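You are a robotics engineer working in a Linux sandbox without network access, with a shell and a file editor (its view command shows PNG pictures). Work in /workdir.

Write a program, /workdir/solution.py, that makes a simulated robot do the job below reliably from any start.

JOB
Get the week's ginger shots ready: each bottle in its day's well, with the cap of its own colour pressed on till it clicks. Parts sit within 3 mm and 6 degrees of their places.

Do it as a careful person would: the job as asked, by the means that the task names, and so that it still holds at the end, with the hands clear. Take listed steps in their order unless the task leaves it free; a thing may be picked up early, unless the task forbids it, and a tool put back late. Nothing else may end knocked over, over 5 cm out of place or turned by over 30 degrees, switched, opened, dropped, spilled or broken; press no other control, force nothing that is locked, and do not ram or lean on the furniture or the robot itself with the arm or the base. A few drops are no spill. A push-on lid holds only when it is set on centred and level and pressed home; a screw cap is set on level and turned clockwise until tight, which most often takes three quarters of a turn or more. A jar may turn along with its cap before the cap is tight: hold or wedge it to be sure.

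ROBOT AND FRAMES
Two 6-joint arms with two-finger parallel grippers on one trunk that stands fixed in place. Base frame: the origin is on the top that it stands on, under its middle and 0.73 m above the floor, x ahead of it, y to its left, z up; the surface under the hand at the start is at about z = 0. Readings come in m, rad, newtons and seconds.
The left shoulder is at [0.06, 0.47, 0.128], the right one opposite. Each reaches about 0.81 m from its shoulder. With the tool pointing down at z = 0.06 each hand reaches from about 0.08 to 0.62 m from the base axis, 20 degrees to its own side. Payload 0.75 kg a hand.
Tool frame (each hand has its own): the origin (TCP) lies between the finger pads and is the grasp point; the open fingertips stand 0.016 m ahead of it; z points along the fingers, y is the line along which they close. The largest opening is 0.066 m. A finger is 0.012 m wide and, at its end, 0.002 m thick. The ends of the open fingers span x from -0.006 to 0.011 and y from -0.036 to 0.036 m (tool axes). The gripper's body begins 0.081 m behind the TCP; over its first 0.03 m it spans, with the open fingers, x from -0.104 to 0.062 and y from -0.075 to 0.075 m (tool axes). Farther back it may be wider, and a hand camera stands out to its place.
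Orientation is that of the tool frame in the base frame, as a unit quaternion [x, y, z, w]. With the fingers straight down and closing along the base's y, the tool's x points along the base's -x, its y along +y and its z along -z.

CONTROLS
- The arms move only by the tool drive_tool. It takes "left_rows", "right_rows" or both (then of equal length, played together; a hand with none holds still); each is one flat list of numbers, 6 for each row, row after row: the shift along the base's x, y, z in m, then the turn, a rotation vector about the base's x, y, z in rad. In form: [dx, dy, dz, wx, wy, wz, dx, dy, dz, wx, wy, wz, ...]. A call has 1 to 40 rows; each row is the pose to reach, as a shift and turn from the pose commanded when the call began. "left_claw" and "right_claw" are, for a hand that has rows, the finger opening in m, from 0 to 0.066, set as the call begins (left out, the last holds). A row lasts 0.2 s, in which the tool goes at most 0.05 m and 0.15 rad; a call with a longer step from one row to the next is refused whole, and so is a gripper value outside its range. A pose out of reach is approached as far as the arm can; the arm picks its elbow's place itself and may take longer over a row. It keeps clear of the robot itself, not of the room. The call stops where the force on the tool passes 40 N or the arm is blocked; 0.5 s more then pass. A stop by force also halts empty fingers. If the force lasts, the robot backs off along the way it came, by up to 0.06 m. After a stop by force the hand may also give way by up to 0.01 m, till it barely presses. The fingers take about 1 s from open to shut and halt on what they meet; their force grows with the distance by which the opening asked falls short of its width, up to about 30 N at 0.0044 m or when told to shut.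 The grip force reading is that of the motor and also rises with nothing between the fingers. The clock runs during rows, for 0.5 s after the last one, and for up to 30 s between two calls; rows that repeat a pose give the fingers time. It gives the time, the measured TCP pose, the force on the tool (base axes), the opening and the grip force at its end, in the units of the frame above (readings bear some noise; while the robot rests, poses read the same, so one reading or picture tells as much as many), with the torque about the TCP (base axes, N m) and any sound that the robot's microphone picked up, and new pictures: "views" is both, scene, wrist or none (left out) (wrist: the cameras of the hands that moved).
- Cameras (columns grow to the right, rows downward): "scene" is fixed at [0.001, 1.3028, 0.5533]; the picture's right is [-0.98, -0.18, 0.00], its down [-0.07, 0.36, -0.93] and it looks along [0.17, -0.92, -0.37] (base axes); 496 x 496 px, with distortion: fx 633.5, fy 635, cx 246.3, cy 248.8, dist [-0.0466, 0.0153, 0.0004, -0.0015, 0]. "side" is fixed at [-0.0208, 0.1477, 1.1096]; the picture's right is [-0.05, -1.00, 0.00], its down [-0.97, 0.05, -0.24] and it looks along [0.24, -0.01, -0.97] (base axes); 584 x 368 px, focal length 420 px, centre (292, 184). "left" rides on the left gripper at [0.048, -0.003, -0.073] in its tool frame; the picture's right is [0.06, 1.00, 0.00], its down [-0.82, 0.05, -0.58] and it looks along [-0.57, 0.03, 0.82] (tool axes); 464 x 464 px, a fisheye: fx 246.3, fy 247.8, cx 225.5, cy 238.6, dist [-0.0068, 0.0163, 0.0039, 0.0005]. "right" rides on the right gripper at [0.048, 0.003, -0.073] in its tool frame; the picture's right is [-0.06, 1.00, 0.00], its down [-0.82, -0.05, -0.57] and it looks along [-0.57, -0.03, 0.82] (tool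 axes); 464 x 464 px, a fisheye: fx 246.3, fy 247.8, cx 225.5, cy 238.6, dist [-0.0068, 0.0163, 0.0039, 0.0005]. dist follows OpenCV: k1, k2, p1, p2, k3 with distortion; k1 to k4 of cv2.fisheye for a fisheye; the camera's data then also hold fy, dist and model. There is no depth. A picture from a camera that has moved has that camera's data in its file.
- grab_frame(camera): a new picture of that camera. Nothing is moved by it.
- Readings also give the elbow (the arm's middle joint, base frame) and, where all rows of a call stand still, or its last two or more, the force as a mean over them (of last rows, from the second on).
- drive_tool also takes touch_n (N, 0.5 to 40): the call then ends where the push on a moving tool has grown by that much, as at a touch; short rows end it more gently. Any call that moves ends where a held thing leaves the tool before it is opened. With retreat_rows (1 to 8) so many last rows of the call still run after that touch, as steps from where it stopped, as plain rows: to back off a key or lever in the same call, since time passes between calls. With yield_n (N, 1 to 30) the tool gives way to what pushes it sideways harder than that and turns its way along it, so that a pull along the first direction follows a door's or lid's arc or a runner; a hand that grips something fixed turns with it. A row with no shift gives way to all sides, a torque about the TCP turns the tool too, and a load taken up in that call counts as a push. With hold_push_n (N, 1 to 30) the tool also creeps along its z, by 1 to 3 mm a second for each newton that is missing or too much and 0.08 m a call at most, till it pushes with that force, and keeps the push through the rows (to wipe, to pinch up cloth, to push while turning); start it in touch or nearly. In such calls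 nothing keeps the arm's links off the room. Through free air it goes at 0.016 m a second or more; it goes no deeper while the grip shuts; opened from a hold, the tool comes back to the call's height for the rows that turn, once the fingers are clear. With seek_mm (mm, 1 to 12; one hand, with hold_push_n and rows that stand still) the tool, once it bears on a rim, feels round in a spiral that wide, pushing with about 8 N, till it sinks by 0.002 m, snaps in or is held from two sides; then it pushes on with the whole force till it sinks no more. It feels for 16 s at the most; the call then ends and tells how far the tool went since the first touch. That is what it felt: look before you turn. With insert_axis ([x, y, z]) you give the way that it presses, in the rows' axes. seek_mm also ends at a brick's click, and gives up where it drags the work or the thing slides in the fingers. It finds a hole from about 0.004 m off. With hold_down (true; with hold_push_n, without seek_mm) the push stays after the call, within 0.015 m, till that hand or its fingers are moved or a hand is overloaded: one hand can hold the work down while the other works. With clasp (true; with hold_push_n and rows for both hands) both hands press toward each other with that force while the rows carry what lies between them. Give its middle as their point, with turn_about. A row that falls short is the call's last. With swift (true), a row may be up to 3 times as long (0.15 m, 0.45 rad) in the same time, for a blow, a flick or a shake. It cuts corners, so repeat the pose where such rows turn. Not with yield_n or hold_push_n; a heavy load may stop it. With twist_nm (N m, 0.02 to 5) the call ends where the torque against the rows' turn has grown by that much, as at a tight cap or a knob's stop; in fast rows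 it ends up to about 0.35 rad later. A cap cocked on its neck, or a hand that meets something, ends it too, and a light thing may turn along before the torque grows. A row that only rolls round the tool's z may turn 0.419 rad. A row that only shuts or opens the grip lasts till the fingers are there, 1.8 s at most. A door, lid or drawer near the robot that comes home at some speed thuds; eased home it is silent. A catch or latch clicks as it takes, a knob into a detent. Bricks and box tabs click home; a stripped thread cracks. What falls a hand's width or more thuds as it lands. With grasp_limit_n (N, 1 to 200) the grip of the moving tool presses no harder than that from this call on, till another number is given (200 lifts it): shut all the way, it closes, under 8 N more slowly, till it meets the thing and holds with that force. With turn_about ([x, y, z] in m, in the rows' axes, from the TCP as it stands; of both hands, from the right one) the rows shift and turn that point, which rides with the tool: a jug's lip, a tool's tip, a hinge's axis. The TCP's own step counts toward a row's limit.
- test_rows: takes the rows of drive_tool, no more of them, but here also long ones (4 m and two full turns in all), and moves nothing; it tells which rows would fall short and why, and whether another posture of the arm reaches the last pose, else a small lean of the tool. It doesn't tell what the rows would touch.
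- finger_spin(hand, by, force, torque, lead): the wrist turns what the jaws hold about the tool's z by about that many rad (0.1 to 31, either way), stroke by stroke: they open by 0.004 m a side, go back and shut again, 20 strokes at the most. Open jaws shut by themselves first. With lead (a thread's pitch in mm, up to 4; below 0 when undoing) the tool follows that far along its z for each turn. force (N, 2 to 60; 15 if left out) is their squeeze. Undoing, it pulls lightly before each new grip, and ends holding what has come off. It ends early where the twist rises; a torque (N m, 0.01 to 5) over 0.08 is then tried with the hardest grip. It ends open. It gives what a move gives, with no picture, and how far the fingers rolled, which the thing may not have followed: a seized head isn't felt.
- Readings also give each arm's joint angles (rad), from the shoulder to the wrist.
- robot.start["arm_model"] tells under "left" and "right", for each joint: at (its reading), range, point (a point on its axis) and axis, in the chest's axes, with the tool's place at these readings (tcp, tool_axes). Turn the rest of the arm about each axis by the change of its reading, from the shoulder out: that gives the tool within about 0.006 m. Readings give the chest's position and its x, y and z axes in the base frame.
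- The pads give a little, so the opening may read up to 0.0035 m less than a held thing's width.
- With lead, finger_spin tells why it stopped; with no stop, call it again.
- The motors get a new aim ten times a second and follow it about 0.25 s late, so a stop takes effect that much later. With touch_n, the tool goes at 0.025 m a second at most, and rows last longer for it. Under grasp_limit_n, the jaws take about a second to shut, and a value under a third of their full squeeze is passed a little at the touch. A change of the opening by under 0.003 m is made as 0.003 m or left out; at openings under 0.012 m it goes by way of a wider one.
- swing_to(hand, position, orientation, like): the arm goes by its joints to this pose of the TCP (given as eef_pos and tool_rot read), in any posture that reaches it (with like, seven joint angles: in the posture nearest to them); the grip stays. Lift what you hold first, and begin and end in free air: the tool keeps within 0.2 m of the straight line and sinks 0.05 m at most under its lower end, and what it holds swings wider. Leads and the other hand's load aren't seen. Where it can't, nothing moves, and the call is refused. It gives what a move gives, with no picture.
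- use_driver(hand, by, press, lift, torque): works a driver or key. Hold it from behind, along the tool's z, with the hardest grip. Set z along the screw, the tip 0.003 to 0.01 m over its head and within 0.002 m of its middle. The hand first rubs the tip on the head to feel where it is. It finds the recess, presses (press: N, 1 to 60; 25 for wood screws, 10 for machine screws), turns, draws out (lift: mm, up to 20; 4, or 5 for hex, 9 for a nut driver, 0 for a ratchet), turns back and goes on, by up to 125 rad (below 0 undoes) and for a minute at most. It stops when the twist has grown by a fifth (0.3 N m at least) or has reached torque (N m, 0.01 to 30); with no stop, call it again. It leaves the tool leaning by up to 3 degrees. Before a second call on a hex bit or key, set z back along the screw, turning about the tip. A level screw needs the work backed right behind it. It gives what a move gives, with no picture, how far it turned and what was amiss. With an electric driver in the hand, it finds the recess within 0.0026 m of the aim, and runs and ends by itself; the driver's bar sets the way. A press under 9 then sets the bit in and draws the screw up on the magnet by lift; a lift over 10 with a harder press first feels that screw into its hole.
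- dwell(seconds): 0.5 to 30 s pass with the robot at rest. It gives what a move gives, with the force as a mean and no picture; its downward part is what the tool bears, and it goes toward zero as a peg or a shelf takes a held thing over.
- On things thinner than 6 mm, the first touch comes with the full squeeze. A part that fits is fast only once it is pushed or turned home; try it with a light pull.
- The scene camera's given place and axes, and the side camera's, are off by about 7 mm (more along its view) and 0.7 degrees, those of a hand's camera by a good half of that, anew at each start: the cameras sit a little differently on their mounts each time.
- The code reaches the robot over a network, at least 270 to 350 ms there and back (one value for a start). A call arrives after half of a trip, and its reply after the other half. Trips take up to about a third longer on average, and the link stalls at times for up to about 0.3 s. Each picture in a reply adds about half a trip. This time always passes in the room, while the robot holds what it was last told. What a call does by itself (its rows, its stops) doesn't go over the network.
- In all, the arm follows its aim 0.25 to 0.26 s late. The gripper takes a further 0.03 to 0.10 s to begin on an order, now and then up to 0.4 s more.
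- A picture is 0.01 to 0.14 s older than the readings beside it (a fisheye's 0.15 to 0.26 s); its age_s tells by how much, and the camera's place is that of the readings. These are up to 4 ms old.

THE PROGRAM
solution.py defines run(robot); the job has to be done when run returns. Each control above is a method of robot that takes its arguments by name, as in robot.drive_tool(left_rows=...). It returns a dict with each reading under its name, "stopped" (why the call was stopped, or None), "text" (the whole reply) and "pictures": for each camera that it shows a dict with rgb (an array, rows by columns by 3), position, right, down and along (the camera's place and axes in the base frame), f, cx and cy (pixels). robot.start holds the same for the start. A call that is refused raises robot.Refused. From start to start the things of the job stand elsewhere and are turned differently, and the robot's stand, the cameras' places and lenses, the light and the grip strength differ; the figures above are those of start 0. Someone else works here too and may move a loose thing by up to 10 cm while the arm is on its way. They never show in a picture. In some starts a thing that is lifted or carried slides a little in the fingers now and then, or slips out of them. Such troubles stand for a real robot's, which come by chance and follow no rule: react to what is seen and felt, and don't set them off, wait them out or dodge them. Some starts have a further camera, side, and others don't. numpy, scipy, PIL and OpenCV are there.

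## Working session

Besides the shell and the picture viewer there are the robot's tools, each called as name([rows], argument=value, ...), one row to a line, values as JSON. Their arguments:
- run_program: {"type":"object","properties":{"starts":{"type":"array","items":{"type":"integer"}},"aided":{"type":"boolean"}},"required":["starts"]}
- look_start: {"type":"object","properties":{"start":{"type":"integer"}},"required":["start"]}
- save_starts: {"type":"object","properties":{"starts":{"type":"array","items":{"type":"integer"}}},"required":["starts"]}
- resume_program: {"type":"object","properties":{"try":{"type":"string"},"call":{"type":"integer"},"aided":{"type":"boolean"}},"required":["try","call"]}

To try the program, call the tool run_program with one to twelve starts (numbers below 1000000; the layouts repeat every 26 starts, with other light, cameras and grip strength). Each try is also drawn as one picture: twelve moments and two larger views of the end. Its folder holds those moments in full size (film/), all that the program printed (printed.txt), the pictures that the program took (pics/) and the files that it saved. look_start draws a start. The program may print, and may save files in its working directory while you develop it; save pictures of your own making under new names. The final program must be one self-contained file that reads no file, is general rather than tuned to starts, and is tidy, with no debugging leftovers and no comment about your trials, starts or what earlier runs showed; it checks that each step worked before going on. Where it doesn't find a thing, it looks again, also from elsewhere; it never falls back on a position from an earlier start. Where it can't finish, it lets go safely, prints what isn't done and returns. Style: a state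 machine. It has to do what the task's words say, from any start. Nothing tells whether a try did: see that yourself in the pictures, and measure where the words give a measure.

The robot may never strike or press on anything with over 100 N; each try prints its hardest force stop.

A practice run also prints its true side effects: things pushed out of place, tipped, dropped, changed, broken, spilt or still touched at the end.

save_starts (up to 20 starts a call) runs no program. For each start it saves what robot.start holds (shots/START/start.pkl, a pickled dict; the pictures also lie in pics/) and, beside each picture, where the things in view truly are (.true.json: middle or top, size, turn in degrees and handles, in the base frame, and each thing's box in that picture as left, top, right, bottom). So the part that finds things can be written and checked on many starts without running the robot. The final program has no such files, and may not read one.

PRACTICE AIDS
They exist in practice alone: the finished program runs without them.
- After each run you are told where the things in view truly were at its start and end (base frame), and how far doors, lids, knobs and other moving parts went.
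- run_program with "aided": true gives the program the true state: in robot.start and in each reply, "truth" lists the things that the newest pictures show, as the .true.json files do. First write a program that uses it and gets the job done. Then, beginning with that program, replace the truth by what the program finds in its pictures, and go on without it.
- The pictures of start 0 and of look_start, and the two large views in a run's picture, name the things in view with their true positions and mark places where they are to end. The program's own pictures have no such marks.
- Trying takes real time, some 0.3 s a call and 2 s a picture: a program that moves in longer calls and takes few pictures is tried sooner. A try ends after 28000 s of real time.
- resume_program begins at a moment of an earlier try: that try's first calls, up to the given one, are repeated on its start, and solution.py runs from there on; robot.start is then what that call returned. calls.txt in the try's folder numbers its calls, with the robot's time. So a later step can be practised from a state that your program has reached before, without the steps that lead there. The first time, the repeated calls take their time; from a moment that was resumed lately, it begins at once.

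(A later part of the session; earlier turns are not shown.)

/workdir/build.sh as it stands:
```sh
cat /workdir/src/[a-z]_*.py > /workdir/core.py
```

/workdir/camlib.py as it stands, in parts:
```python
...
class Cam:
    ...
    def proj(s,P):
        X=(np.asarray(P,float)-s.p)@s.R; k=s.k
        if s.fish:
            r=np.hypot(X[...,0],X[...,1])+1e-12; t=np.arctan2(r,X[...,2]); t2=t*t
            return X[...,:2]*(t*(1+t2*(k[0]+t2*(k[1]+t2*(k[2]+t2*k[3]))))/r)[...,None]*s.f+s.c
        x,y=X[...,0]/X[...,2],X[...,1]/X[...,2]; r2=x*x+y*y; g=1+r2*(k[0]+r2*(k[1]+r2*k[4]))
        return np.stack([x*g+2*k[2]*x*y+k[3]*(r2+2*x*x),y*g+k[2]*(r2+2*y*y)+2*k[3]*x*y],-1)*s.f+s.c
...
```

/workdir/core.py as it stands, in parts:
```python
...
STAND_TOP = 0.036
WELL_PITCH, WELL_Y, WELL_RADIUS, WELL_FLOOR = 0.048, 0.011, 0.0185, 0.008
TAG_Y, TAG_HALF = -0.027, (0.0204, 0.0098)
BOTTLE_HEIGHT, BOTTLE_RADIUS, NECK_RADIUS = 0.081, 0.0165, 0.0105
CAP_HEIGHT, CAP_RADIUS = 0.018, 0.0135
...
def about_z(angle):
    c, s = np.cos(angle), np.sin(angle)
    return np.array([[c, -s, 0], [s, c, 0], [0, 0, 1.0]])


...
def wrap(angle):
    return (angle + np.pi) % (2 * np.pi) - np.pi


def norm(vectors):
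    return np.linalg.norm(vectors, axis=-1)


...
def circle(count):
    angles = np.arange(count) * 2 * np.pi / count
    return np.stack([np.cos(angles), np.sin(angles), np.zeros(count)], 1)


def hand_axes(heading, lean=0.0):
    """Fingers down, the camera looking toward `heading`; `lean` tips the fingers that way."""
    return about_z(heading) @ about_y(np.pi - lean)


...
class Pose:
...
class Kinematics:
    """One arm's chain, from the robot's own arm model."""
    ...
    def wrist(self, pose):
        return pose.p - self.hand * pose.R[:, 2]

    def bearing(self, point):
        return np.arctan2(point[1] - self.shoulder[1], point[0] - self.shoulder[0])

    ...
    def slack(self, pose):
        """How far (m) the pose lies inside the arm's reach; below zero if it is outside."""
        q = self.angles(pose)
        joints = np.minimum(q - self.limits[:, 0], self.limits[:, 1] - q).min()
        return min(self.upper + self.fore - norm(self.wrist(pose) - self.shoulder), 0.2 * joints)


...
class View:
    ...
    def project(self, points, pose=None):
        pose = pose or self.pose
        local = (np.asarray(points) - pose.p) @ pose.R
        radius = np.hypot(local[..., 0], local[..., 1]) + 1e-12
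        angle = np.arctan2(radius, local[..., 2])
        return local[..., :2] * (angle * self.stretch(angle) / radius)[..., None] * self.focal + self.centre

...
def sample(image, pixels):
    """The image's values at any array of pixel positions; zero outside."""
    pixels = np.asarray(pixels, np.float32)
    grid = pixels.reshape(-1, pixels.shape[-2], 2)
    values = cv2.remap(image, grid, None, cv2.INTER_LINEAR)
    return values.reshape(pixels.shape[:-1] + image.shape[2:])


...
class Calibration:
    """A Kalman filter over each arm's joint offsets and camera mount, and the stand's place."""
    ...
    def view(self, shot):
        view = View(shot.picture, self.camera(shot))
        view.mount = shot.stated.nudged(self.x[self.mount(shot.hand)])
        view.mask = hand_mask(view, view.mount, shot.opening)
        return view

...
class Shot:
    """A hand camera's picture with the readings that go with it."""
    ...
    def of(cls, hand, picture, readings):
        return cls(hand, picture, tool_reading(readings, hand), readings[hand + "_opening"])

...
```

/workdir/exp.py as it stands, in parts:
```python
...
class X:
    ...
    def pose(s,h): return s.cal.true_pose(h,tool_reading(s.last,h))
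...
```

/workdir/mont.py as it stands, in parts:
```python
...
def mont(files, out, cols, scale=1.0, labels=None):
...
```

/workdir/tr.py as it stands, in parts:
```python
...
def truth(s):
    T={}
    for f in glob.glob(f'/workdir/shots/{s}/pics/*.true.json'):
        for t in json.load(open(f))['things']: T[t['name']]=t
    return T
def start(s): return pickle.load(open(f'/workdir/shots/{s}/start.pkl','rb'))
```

View /workdir/v/a.png

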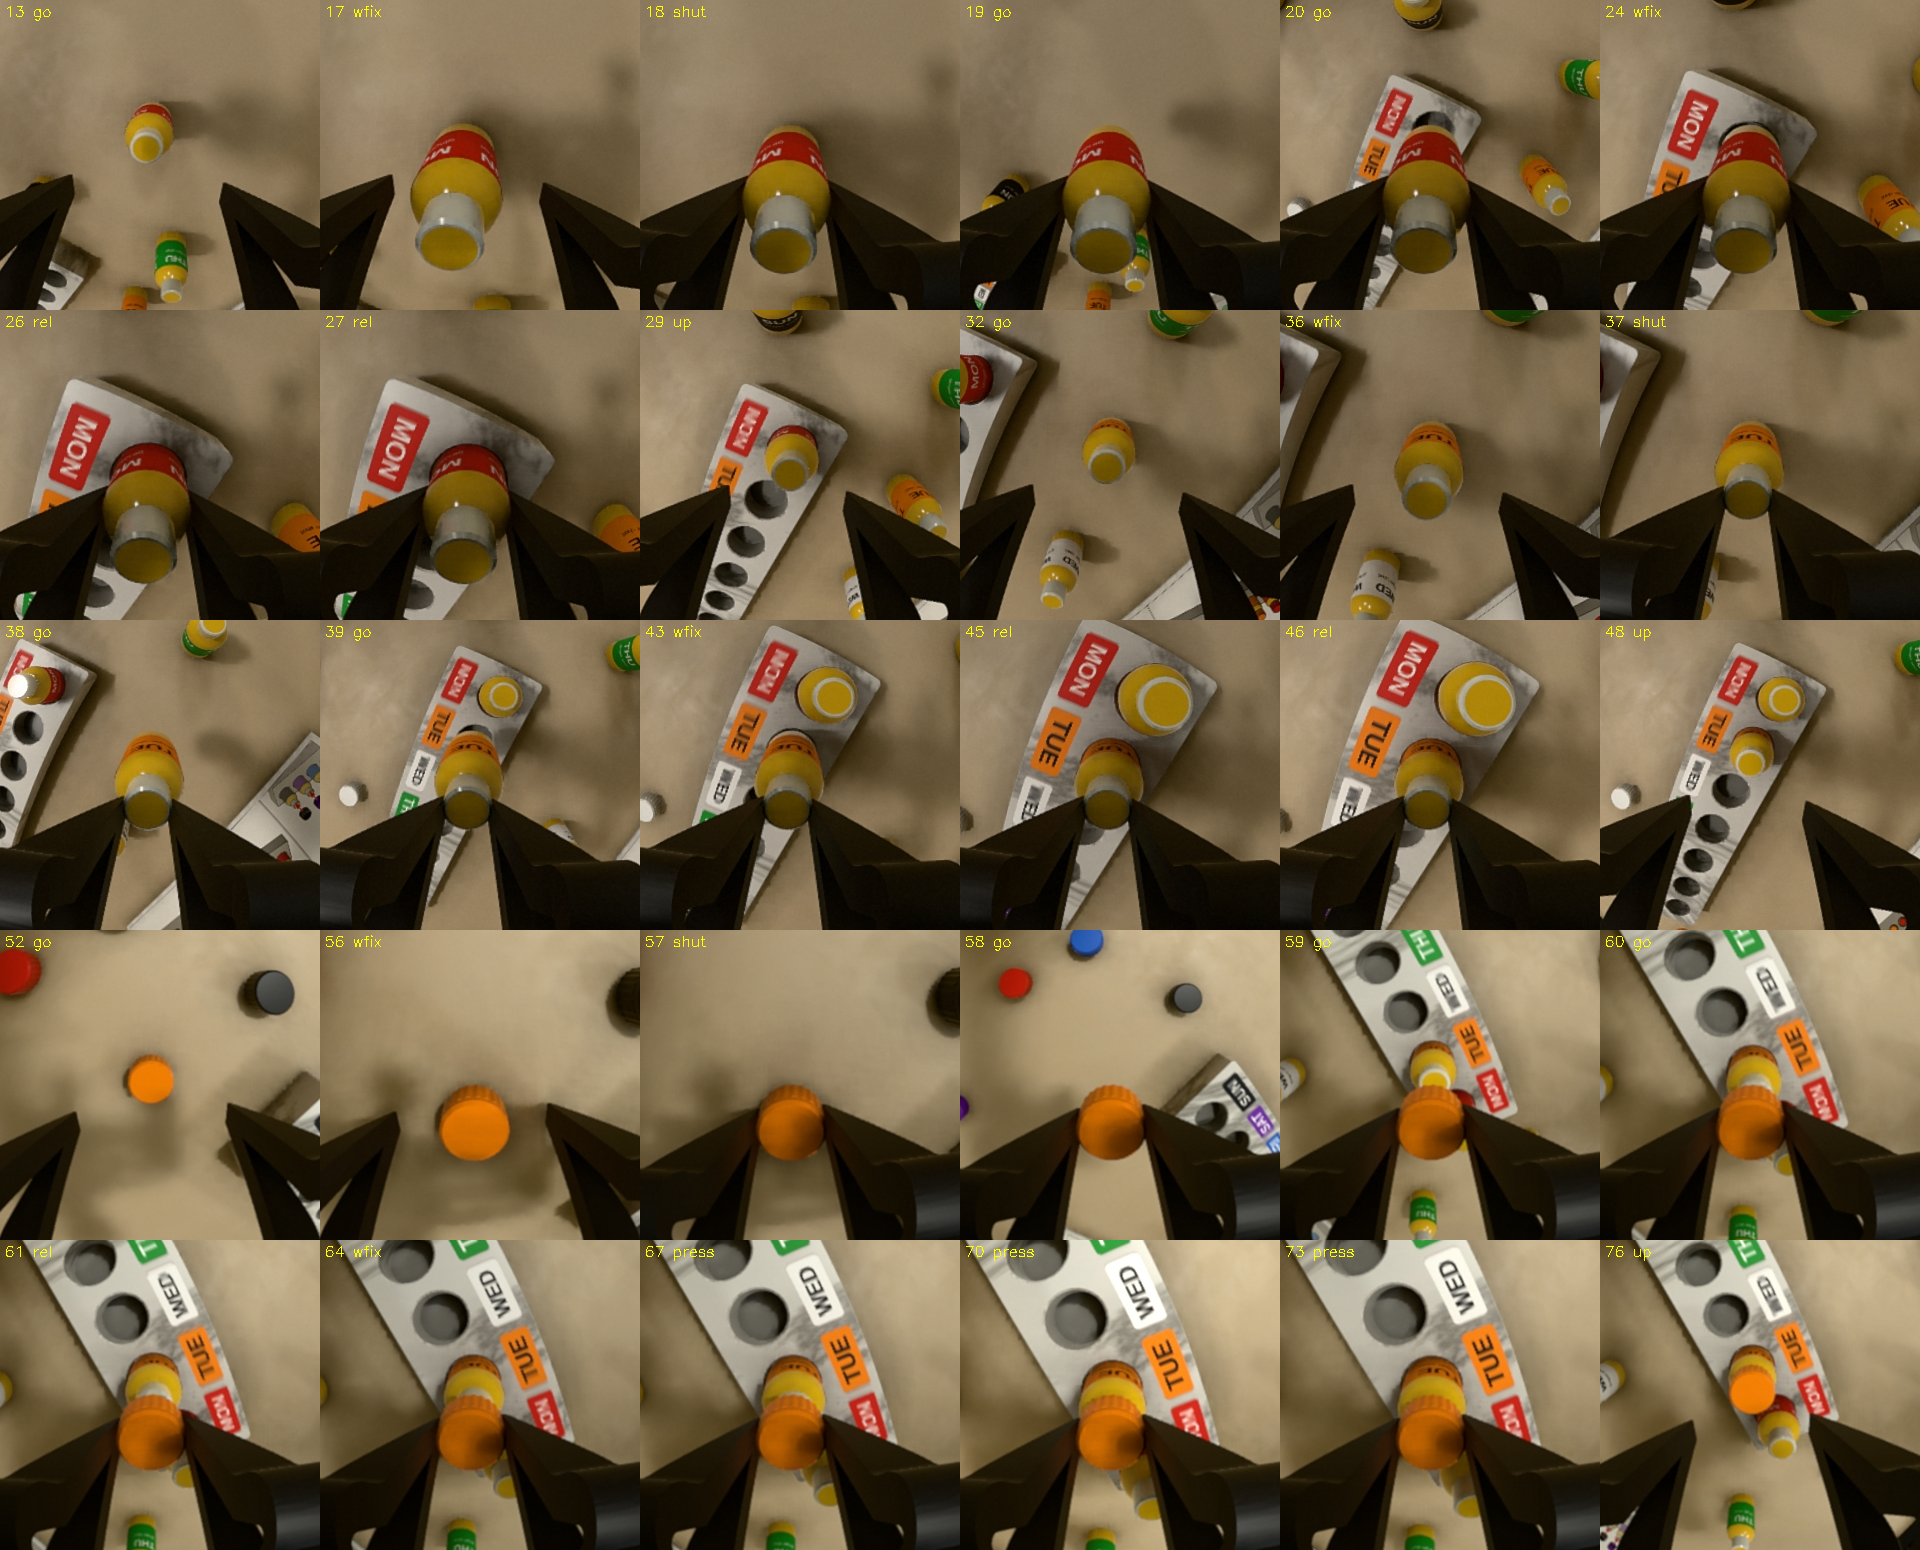

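```bash
cd /workdir; sed -n '72,77p' runs/005_start21/calls.txt | cut -c1-150; python3 -c "
import pickle
L=pickle.load(open('runs/005_start21/log.pkl','rb')); print(L[27][1]['stopped']); print(L[27][1]['text'][-300:])"; cat > solution.py <<'E'
import numpy as np
def run(robot):
    f=open('log.txt','w')
    def say(r):
        t=[(t['centre'],t['tilt'],t['foot_top_z']) for t in r.get('truth') or [] if 'orange' in t['name']]
        print(r['clock'],r['right_eef_pos'],r['right_force'],r['right_opening'],r['stopped'],[l for l in r['text'].split('\n') if not l.startswith(('left','right','chest','clock'))],t,[k for k in r if not k.startswith(('left','right'))],file=f)
    for k in range(9):
        r=robot.drive_tool(right_rows=[0,0,-.0025,0,0,0,0,0,-.005,0,0,0,0,0,-.005,0,0,0],views='wrist'); say(r)
        if 'click' in r['text'] or r['stopped']: break
    say(robot.drive_tool(right_rows=[0,0,.005*k+.012,0,0,0]*2,views='wrist'))
    say(robot.drive_tool(right_rows=[0]*6*3,right_claw=.05))
    say(robot.drive_tool(right_rows=[0,0,.03,0,0,0,0,0,.06,0,0,0,0,0,.06,0,0,0],views='wrist'))
E
```

```text
72 145.8 s drive_tool
73 147.3 s drive_tool
74 149.0 s drive_tool
75 151.1 s drive_tool
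76 152.6 s drive_tool
stopped in row 3 (left hand): the force on the tool changed by as much as was asked; the commanded pose now lies on the row's line, as far along as the tool got
out the tool's z of: [2.967, -2.967]
chest position: [-0.0, 0.0001, 0.1281]
chest axes: [[1.0, 0.0, 0.0], [0.0, 1.0, 0.0], [0.0, 0.0, 1.0]]
stopped in row 3 (left hand): the force on the tool changed by as much as was asked; the commanded pose now lies on the row's line, as far along as the tool got
```

resume_program(try="runs/005_start21", call=74, aided=true)

```text
start 21: the program crashed; ended at 164 s after 10 calls; force stops 0; side effects: week tue is still touched; week tue cap is still touched; picture: runs/006_start21/film.png
truly, at the start (base frame, m): marble shot stand middle [0.255, -0.079, 0.018], turned -89.0 degrees; red shot bottle middle [0.258, 0.286, 0.041], turned 24.0 degrees; orange shot bottle middle [0.381, 0.076, 0.041], turned -30.0 degrees; white shot bottle middle [0.406, -0.041, 0.041], turned -83.0 degrees; green shot bottle middle [0.359, 0.184, 0.041], turned -162.0 degrees; blue shot bottle middle [0.043, 0.128, 0.041], turned 24.0 degrees; purple shot bottle middle [0.478, 0.385, 0.041], turned 48.0 degrees; black shot bottle middle [0.205, 0.158, 0.041], turned 38.0 degrees; red bottle cap middle [0.293, -0.444, 0.009], turned -78.0 degrees; orange bottle cap middle [0.298, -0.334, 0.009], turned -53.0 degrees; white bottle cap middle [0.151, -0.103, 0.009], turned -71.0 degrees; green bottle cap middle [0.389, -0.522, 0.009], turned 134.0 degrees; blue bottle cap middle [0.225, -0.418, 0.009], turned -160.0 degrees; purple bottle cap middle [0.444, -0.435, 0.009], turned -55.0 degrees; black bottle cap middle [0.205, -0.319, 0.009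], turned 117.0 degrees; leaflet middle [0.622, -0.009, 0.133], turned -89.0 degrees
truly, at the end (base frame, m): marble shot stand middle [0.255, -0.079, 0.018], turned -89.0 degrees; red shot bottle middle [0.264, 0.067, 0.053], turned 15.0 degrees; orange shot bottle middle [0.266, 0.02, 0.053], turned -36.0 degrees; white shot bottle middle [0.406, -0.041, 0.041], turned -83.0 degrees; green shot bottle middle [0.359, 0.184, 0.041], turned -162.0 degrees; blue shot bottle middle [0.043, 0.128, 0.041], turned 24.0 degrees; purple shot bottle middle [0.478, 0.385, 0.041], turned 48.0 degrees; black shot bottle middle [0.205, 0.158, 0.041], turned 38.0 degrees; red bottle cap middle [0.293, -0.444, 0.009], turned -78.0 degrees; orange bottle cap middle [0.266, 0.022, 0.089], turned -22.0 degrees; white bottle cap middle [0.151, -0.103, 0.009], turned -71.0 degrees; green bottle cap middle [0.389, -0.522, 0.009], turned 134.0 degrees; blue bottle cap middle [0.225, -0.418, 0.009], turned -160.0 degrees; purple bottle cap middle [0.444, -0.435, 0.009], turned -55.0 degrees; black bottle cap middle [0.205, -0.319, 0.009], turned 117.0 degrees; leaflet middle [0.622, -0.009, 0.133], turned -89.0 degrees
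Traceback (most recent call last):
  File "solution.py", line 10, in run
    say(robot.drive_tool(right_rows=[0,0,.005*k+.012,0,0,0]*2,views='wrist'))
        ~~~~~~~~~~~~~~~~^^^^^^^^^^^^^^^^^^^^^^^^^^^^^^^^^^^^^^^^^^^^^^^^^^^^
Refused: row 1 steps farther than a row can; nothing moved
```

```bash
cd /workdir; d=$(ls -d runs/* | tail -1); cat $d/log.txt | cut -c1-420
```

```text
150.5 [0.2661, 0.0215, 0.1034] [1.2, 3.2, 13.6] 0.0262 None [] [([0.265, 0.019, 0.053], 1, [0.012, 0.093]), ([0.265, 0.02, 0.09], 1, [0.08, 0.099])] ['stopped', 'text', 'clock', 'chest position', 'chest axes', 'truth', 'pictures']
152.2 [0.2657, 0.0217, 0.1023] [0.7, 1.2, 16.7] 0.0262 None ['heard: snap'] [([0.265, 0.019, 0.053], 1, [0.012, 0.093]), ([0.265, 0.019, 0.089], 1, [0.08, 0.098])] ['stopped', 'text', 'clock', 'chest position', 'chest axes', 'heard', 'truth', 'pictures']
153.8 [0.2666, 0.0221, 0.1016] [-0.3, -1.8, 19.4] 0.0258 None [] [([0.265, 0.019, 0.053], 1, [0.012, 0.094]), ([0.265, 0.02, 0.089], 1, [0.08, 0.098])] ['stopped', 'text', 'clock', 'chest position', 'chest axes', 'truth', 'pictures']
155.4 [0.2667, 0.023, 0.1012] [-0.9, -2.6, 22.3] 0.0258 None [] [([0.265, 0.019, 0.053], 2, [0.012, 0.094]), ([0.266, 0.02, 0.089], 2, [0.08, 0.099])] ['stopped', 'text', 'clock', 'chest position', 'chest axes', 'truth', 'pictures']
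156.9 [0.2673, 0.0236, 0.0994] [-0.5, -1.1, 24.6] 0.0258 None [] [([0.265, 0.019, 0.053], 2, [0.012, 0.094]), ([0.266, 0.021, 0.089], 2, [0.08, 0.099])] ['stopped', 'text', 'clock', 'chest position', 'chest axes', 'truth', 'pictures']
158.6 [0.2675, 0.0245, 0.094] [-0.6, -0.5, 23.8] 0.0258 None [] [([0.265, 0.019, 0.053], 2, [0.012, 0.094]), ([0.266, 0.02, 0.089], 2, [0.08, 0.099])] ['stopped', 'text', 'clock', 'chest position', 'chest axes', 'truth', 'pictures']
160.2 [0.2674, 0.0246, 0.0939] [-0.6, -0.4, 28.5] 0.0258 None [] [([0.265, 0.019, 0.053], 2, [0.012, 0.094]), ([0.266, 0.02, 0.089], 2, [0.08, 0.098])] ['stopped', 'text', 'clock', 'chest position', 'chest axes', 'truth', 'pictures']
161.9 [0.2676, 0.0251, 0.094] [-1.6, -3.2, 33.0] 0.0258 None [] [([0.265, 0.019, 0.053], 2, [0.011, 0.094]), ([0.266, 0.021, 0.089], 2, [0.079, 0.099])] ['stopped', 'text', 'clock', 'chest position', 'chest axes', 'truth', 'pictures']
163.6 [0.2677, 0.0255, 0.0939] [-2.0, -1.3, 38.4] 0.0258 None [] [([0.266, 0.02, 0.053], 3, [0.011, 0.094]), ([0.266, 0.021, 0.089], 3, [0.079, 0.099])] ['stopped', 'text', 'clock', 'chest position', 'chest axes', 'truth', 'pictures']
```

```bash
cd /workdir; sed -i 's/0.048, 0.011, 0.0185, 0.008/0.048, 0.011, 0.0185, 0.012/; s/0.081, 0.0165, 0.0105/0.081, 0.0165, 0.010/' src/a_base.py; sh build.sh; cat > t3.py <<'E'
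from core import *; from tr import *; from camlib import Cam; from mont import mont
np.set_printoptions(precision=3,suppress=True,linewidth=170)
dl=[];db=[];ds=[];dm=[];dsh=[]
for s in range(26):
    T=truth(s); T.update(truth(s+26) if s<14 else {})
    P={n:np.array(t['centre'][:2]) for n,t in T.items() if 'bottle' in n}
    def box(t,p):
        q=(about_z(np.radians(t['yaw'])).T@np.r_[p-t['centre'][:2],0])[:2]; return norm(np.maximum(abs(q)-np.array(t['size'][:2])/2,0))
    for n,p in P.items():
        if 'leaflet' in T: dl.append((round(box(T['leaflet'],p),3),s,n))
        ds.append((round(box(T['marble shot stand'],p),3),s,n)); dm.append((round(norm(p),3),s,n)); dsh.append((round(norm(np.array([p[0],abs(p[1])])-[.06,.47]),3),s,n))
        db+=[(round(norm(p-q),3),s,n[:5]+n[-3:],m[:5]+m[-3:]) for m,q in P.items() if m>n]
for n,d in(('leaflet',dl),('stand',ds),('mast',dm),('shoulder',dsh),('pair',db)): print(n,[tuple(map(str,x)) for x in sorted(d)[:4]])
print([tuple(map(str,x)) for x in sorted(dsh)[-5:]])
st=start(0); arm=Kinematics(st['arm_model']['left'],np.array(st['chest position'])); sh=Shot.of('left',st['pictures']['left'],st)
v=Calibration({'left':arm}).view(sh)
X,Y=np.meshgrid(np.arange(-.1,.6,.02),np.arange(-.64,.65,.02)); G=np.dstack([X,Y,0*X+.02])
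r=np.hypot(X-.06,abs(Y)-.47); want=(r<.63)&(r>.12)&(np.hypot(X,Y)>.05)
C=[]
for x in np.arange(.14,.39,.04):
  for y in np.arange(.08,.55,.05):
    for z in(.26,.30):
      for hd in np.radians(np.arange(-180,180,30)):
        for ln in(0,.25):
          T=Pose(np.array([x,y,z]),hand_axes(hd,ln))
          if arm.slack(T)<.03 or norm((arm.wrist(T)-arm.shoulder)[:2])<.2 or abs(wrap(hd-arm.bearing(T.p)))>2.0 or (x>.33 and z<.29): continue
          v.pose=T@sh.stated; d=G-v.pose.p; c=(sample(v.mask,v.project(G))>.99)*np.clip((-d[...,2]/norm(d)-.55)*5,0,1)
          C.append(((x,y,z,np.degrees(hd),ln),c))
cov=0*X
for k in range(7):
    b=max(C,key=lambda c:((1-np.exp(-(cov+c[1]+c[1][::-1])/1.2))*want).sum()); cov=cov+b[1]+b[1][::-1]; print(np.array(b[0]),[(cov[want]<t).mean().round(3) for t in(.5,1.5,2.5)])
ims=[]
for s in(0,5,7):
  for c in('scene','side'):
    cam=Cam(start(s)['pictures'][c]); im=cam.rgb[...,::-1].copy()
    for t in np.linspace(0,1,11):
        for p in(np.array([-.17*t,0,.05+.5*t]),): cv2.circle(im,tuple(cam.proj(p).astype(int)),2,(0,255,0),-1)
    for y in(.47,-.47):
        for rr,z in((.1,0),(.06,.08),(.06,.15)): [cv2.circle(im,tuple(q.astype(int)),1,(0,255,255),-1) for q in cam.proj(circle(24)*rr+[.06,y,z])]
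    [cv2.circle(im,tuple(q.astype(int)),1,(0,255,255),-1) for q in cam.proj(circle(24)*.045+[0,0,.04])]
    t=truth(s).get('leaflet')
    if t:
        F=Pose(np.r_[t['centre'][:2],0],about_z(np.radians(t['yaw']))); cv2.polylines(im,[cam.proj(F([[-.21,-.0965,0],[.21,-.0965,0],[.21,.04,.265],[-.21,.04,.265]])).astype(np.int32)],True,(0,0,255))
    ims.append(im)
mont(ims,'v/a.png',3,1)
E
python3 t3.py
```

```text
leaflet [('0.047', '24', 'white bottle cap'), ('0.048', '6', 'blue shot bottle'), ('0.051', '24', 'blue bottle cap'), ('0.052', '25', 'red bottle cap')]
stand [('0.039', '15', 'black bottle cap'), ('0.04', '22', 'red bottle cap'), ('0.042', '5', 'white bottle cap'), ('0.044', '14', 'red shot bottle')]
mast [('0.083', '1', 'green bottle cap'), ('0.084', '3', 'green bottle cap'), ('0.087', '8', 'white shot bottle'), ('0.094', '1', 'purple bottle cap')]
shoulder [('0.127', '14', 'red bottle cap'), ('0.132', '5', 'black shot bottle'), ('0.132', '7', 'black bottle cap'), ('0.133', '8', 'green bottle cap')]
pair [('0.046', '8', 'blackcap', 'greencap'), ('0.049', '5', 'blackcap', 'whitecap'), ('0.052', '14', 'purplcap', 'whitecap'), ('0.053', '19', 'blue cap', 'greencap')]
[('0.572', '7', 'black shot bottle'), ('0.579', '23', 'green bottle cap'), ('0.584', '12', 'blue shot bottle'), ('0.584', '16', 'black shot bottle'), ('0.588', '9', 'black shot bottle')]
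[  0.26   0.33   0.3  -60.     0.  ] [np.float64(0.27), np.float64(1.0), np.float64(1.0)]
[  0.26   0.33   0.3  -30.     0.  ] [np.float64(0.12), np.float64(0.485), np.float64(1.0)]
[  0.26   0.48   0.3  -90.     0.  ] [np.float64(0.027), np.float64(0.298), np.float64(0.645)]
[  0.22   0.18   0.3  -90.     0.  ] [np.float64(0.01), np.float64(0.145), np.float64(0.415)]
[   0.26    0.43    0.3  -120.      0.  ] [np.float64(0.005), np.float64(0.07), np.float64(0.285)]
[   0.14    0.18    0.3  -120.      0.  ] [np.float64(0.001), np.float64(0.019), np.float64(0.195)]
[  0.26   0.48   0.3  -90.     0.  ] [np.float64(0.001), np.float64(0.01), np.float64(0.082)]
```

View /workdir/v/a.png

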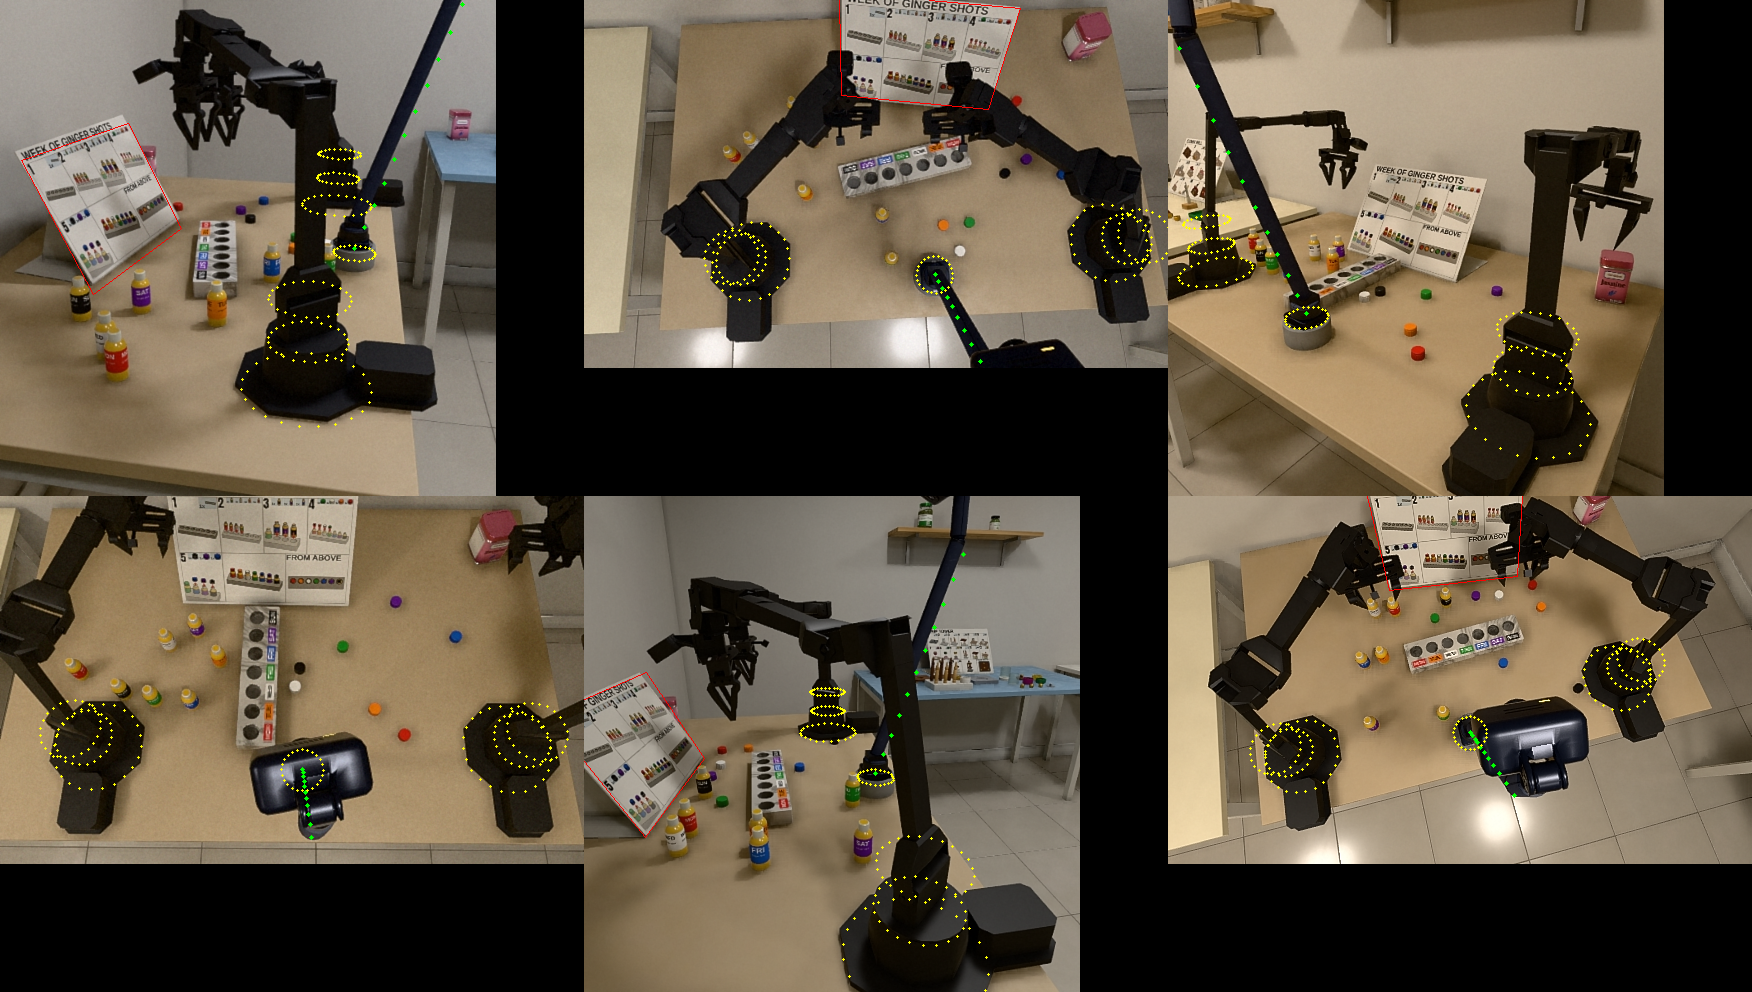

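```bash
cd /workdir; ls; cat build.sh; wc src/*; cat src/a_base.py
```

```text
__pycache__
build.sh
cal.pkl
cal1.py
cal2.py
cal3.py
camlib.py
core.py
devlib.py
exp.py
fing.pkl
fing1.py
fr.py
fr2.py
kin.py
lay.py
mont.py
pics
runs
shots
show.py
solution.py
src
standfit.py
start0
t1.py
t2.py
t3.py
tr.py
v
cat /workdir/src/[a-z]_*.py > /workdir/core.py
  257  1261 10312 src/a_base.py
  264  1538 12936 src/b_cal.py
  521  2799 23248 total
"""Ginger shots: stand each bottle in its day's well, then press its own cap on.

The hand cameras calibrate both arms on the fingertips and on the stand, find the
parts, and guide every pick and every placing.  A state machine runs the job.
"""
import itertools
from dataclasses import dataclass, field

import cv2
import numpy as np
from scipy.spatial.transform import Rotation

HANDS = ("left", "right")
COLOURS = ("red", "orange", "white", "green", "blue", "purple", "black")
DAYS = ("MON", "TUE", "WED", "THU", "FRI", "SAT", "SUN")
UP = np.array([0.0, 0.0, 1.0])

# The parts (m).  The stand's x runs from MON to SUN.
STAND_HALF = (0.175, 0.043)
STAND_TOP = 0.036
WELL_PITCH, WELL_Y, WELL_RADIUS, WELL_FLOOR = 0.048, 0.011, 0.0185, 0.012
TAG_Y, TAG_HALF = -0.027, (0.0204, 0.0098)
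BOTTLE_HEIGHT, BOTTLE_RADIUS, NECK_RADIUS = 0.081, 0.0165, 0.010
CAP_HEIGHT, CAP_RADIUS = 0.018, 0.0135

# The gripper (m, tool axes).
OPEN = 0.066
FINGERTIP = np.array([0.0034, 0.0, 0.0162])


# ---------------------------------------------------------------- geometry

def turn(vector):
    return Rotation.from_rotvec(vector).as_matrix()


def turn_of(matrix):
    return Rotation.from_matrix(matrix).as_rotvec()


def about_z(angle):
    c, s = np.cos(angle), np.sin(angle)
    return np.array([[c, -s, 0], [s, c, 0], [0, 0, 1.0]])


def about_y(angle):
    c, s = np.cos(angle), np.sin(angle)
    return np.array([[c, 0, s], [0, 1.0, 0], [-s, 0, c]])


def wrap(angle):
    return (angle + np.pi) % (2 * np.pi) - np.pi


def norm(vectors):
    return np.linalg.norm(vectors, axis=-1)


def unit(vectors):
    return vectors / (norm(vectors)[..., None] + 1e-12)


def at_height(point, z):
    return np.array([point[0], point[1], z])


def circle(count):
    angles = np.arange(count) * 2 * np.pi / count
    return np.stack([np.cos(angles), np.sin(angles), np.zeros(count)], 1)


def hand_axes(heading, lean=0.0):
    """Fingers down, the camera looking toward `heading`; `lean` tips the fingers that way."""
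    return about_z(heading) @ about_y(np.pi - lean)


@dataclass
class Pose:
    p: np.ndarray
    R: np.ndarray

    def __matmul__(self, other):
        return Pose(self.R @ other.p + self.p, self.R @ other.R)

    def __call__(self, points):
        return np.asarray(points) @ self.R.T + self.p

    def inverse(self):
        return Pose(-self.R.T @ self.p, self.R.T)

    def nudged(self, step):
        """Shifted by step[:3] and turned about its own origin by step[3:]."""
        return Pose(self.p + step[:3], turn(step[3:]) @ self.R)

    def shifted(self, shift):
        return Pose(self.p + shift, self.R)

    def step_to(self, other):
        return np.r_[other.p - self.p, turn_of(other.R @ self.R.T)]


def jacobian(function, size, step=1e-5):
    base = function(np.zeros(size))
    return base, np.stack([(function(e) - base) / step for e in np.eye(size) * step], -1)


# ---------------------------------------------------------------- kinematics

class Kinematics:
    """One arm's chain, from the robot's own arm model."""
    JOINTS = [0, 1, 3, 4, 5, 6]

    def __init__(self, model, chest):
        self.points = np.array(model["point"])[self.JOINTS] + chest
        self.axes = unit(np.array(model["axis"])[self.JOINTS])
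        self.limits = np.array(model["range"])[self.JOINTS]
        self.tool = Pose(np.array(model["tcp"]) + chest,
                         Rotation.from_matrix(np.array(model["tool_axes"]).T).as_matrix())
        self.tool, self.points, self.axes = self.chain(-np.array(model["at"])[self.JOINTS])
        self.shoulder = self.points[1]
        upper = self.points[2] - self.shoulder
        self.upper, self.crank = norm(upper), np.arctan2(upper[0], upper[2])
        self.fore = norm(self.points[4] - self.points[2])
        self.hand = norm(self.tool.p - self.points[4])
        self.signs = np.sign(self.axes.sum(1))

    def chain(self, q):
        """The tool's pose and the joints' points and axes at the angles q."""
        link, points, axes = Pose(np.zeros(3), np.eye(3)), [], []
        for point, axis, R in zip(self.points, self.axes, turn(self.axes * np.c_[q])):
            points.append(link(point))
            axes.append(link.R @ axis)
            link = link @ Pose(point - R @ point, R)
        return link @ self.tool, np.array(points), np.array(axes)

    def wrist(self, pose):
        return pose.p - self.hand * pose.R[:, 2]

    def bearing(self, point):
        return np.arctan2(point[1] - self.shoulder[1], point[0] - self.shoulder[0])

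    def angles(self, pose):
        """Joint angles for a tool pose; beyond reach, those of the stretched arm."""
        x, y, z = self.wrist(pose) - self.shoulder
        radius, span = np.hypot(x, y), np.sqrt(x * x + y * y + z * z)
        cosine = (self.upper ** 2 + span ** 2 - self.fore ** 2) / (2 * self.upper * span)
        upper = np.arctan2(radius, z) - np.arccos(np.clip(cosine, -1, 1))
        fore = np.arctan2(radius - self.upper * np.sin(upper), z - self.upper * np.cos(upper))
        waist = np.arctan2(y, x)
        R = (about_z(waist) @ about_y(fore)).T @ pose.R
        return self.signs * np.array([
            waist, upper - self.crank, fore - upper + self.crank, np.arctan2(R[1, 2], R[0, 2]),
            np.arccos(np.clip(R[2, 2], -1, 1)), np.arctan2(R[2, 1], -R[2, 0])])

    def slack(self, pose):
        """How far (m) the pose lies inside the arm's reach; below zero if it is outside."""
        q = self.angles(pose)
        joints = np.minimum(q - self.limits[:, 0], self.limits[:, 1] - q).min()
        return min(self.upper + self.fore - norm(self.wrist(pose) - self.shoulder), 0.2 * joints)


# ---------------------------------------------------------------- pictures

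class View:
    """A hand camera's picture with the pose that it was taken from."""

    def __init__(self, picture, pose):
        self.picture, self.pose, self.rgb = picture, pose, picture["rgb"]
        self.focal = np.array([picture["f"], picture.get("fy", picture["f"])])
        self.centre = np.array([picture["cx"], picture["cy"]])
        self.dist = np.array(picture["dist"])

    def stretch(self, angle):
        k, square = self.dist, angle * angle
        return 1 + square * (k[0] + square * (k[1] + square * (k[2] + square * k[3])))

    def project(self, points, pose=None):
        pose = pose or self.pose
        local = (np.asarray(points) - pose.p) @ pose.R
        radius = np.hypot(local[..., 0], local[..., 1]) + 1e-12
        angle = np.arctan2(radius, local[..., 2])
        return local[..., :2] * (angle * self.stretch(angle) / radius)[..., None] * self.focal + self.centre

    def rays(self, pixels):
        plane = (np.asarray(pixels, float) - self.centre) / self.focal
        angle = seen = norm(plane) + 1e-12
        for _ in range(5):
            angle = seen / self.stretch(angle)
        local = np.concatenate([plane * (np.sin(angle) / seen)[..., None], np.cos(angle)[..., None]], -1)
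        return local @ self.pose.R.T

    def on_level(self, pixels, z):
        rays = self.rays(pixels)
        return self.pose.p + rays * ((z - self.pose.p[2]) / np.minimum(rays[..., 2], -1e-3))[..., None]


def stated_pose(picture):
    axes = np.array([picture["right"], picture["down"], picture["along"]]).T
    return Pose(np.array(picture["position"], float), Rotation.from_matrix(axes).as_matrix())


def sample(image, pixels):
    """The image's values at any array of pixel positions; zero outside."""
    pixels = np.asarray(pixels, np.float32)
    grid = pixels.reshape(-1, pixels.shape[-2], 2)
    values = cv2.remap(image, grid, None, cv2.INTER_LINEAR)
    return values.reshape(pixels.shape[:-1] + image.shape[2:])


def smooth(image, sigma=0.7):
    return cv2.GaussianBlur(np.asarray(image, np.float32), (0, 0), sigma)


def picture_normals(view, points, tangents, outward, pose=None):
    """Pixels of edge points and the edges' normals in the picture, on the `outward` side."""
    pixels = view.project(points, pose)
    along = view.project(points + 1e-4 * tangents, pose) - pixels
    normals = unit(np.stack([along[:, 1], -along[:, 0]], 1))
    side = ((view.project(points + 1e-4 * outward, pose) - pixels) * normals).sum(1)
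    return pixels, normals * np.where(side < 0, -1.0, 1.0)[:, None]


def find_edges(image, pixels, normals, reach, least):
    """Where the image rises most along each normal, within `reach` pixels, and if by enough."""
    steps = np.arange(-reach - 1, reach + 1.01, 0.5)
    profile = sample(image, pixels[:, None] + steps[:, None] * normals[:, None])
    rise, steps, rows = profile[:, 4:] - profile[:, :-4], steps[2:-2], np.arange(len(pixels))
    best = np.clip(np.argmax(rise * (1 - 0.4 * (steps / reach) ** 2), 1), 1, len(steps) - 2)
    for _ in range(2):
        best = best + (rise[rows, best + 1] > rise[rows, best]) - (rise[rows, best - 1] > rise[rows, best])
        best = np.clip(best, 1, len(steps) - 2)
    before, peak, after = rise[rows, best - 1], rise[rows, best], rise[rows, best + 1]
    found = (peak >= before) & (peak >= after) & (peak > least)
    offset = steps[best] + found * 0.25 * (before - after) / np.minimum(before - 2 * peak + after, -1e-6)
    return pixels + offset[:, None] * normals, found


def fit_edges(locate, search, start, prior, reaches, noise=0.5):
    """Fits a model to edges, robustly and under a Gaussian prior about zero.

    locate(x) gives the model's pixels; search(x, reach) gives the edges found near them,
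    their normals, which were found and which were in view.  Returns x, its covariance,
    which points fit and which were in view.
    """
    x, weight_of_prior = np.array(start, float), np.linalg.inv(prior)
    for reach in reaches:
        edges, normals, found, visible = search(x, reach)
        for _ in range(3):
            misfit, J = jacobian(lambda e: ((locate(x + e) - edges) * normals).sum(1), len(x))
            weights = (found & visible) / (1 + (misfit / (0.3 * reach)) ** 2) ** 2 / noise ** 2
            information = J.T @ (J * weights[:, None]) + weight_of_prior
            x = x - np.linalg.solve(information, J.T @ (weights * misfit) + weight_of_prior @ x)
    return x, np.linalg.inv(information), found & visible & (abs(misfit) < 1.0), visible


def spread(*sigmas):
    return np.diag(np.square(np.hstack(sigmas)))
```

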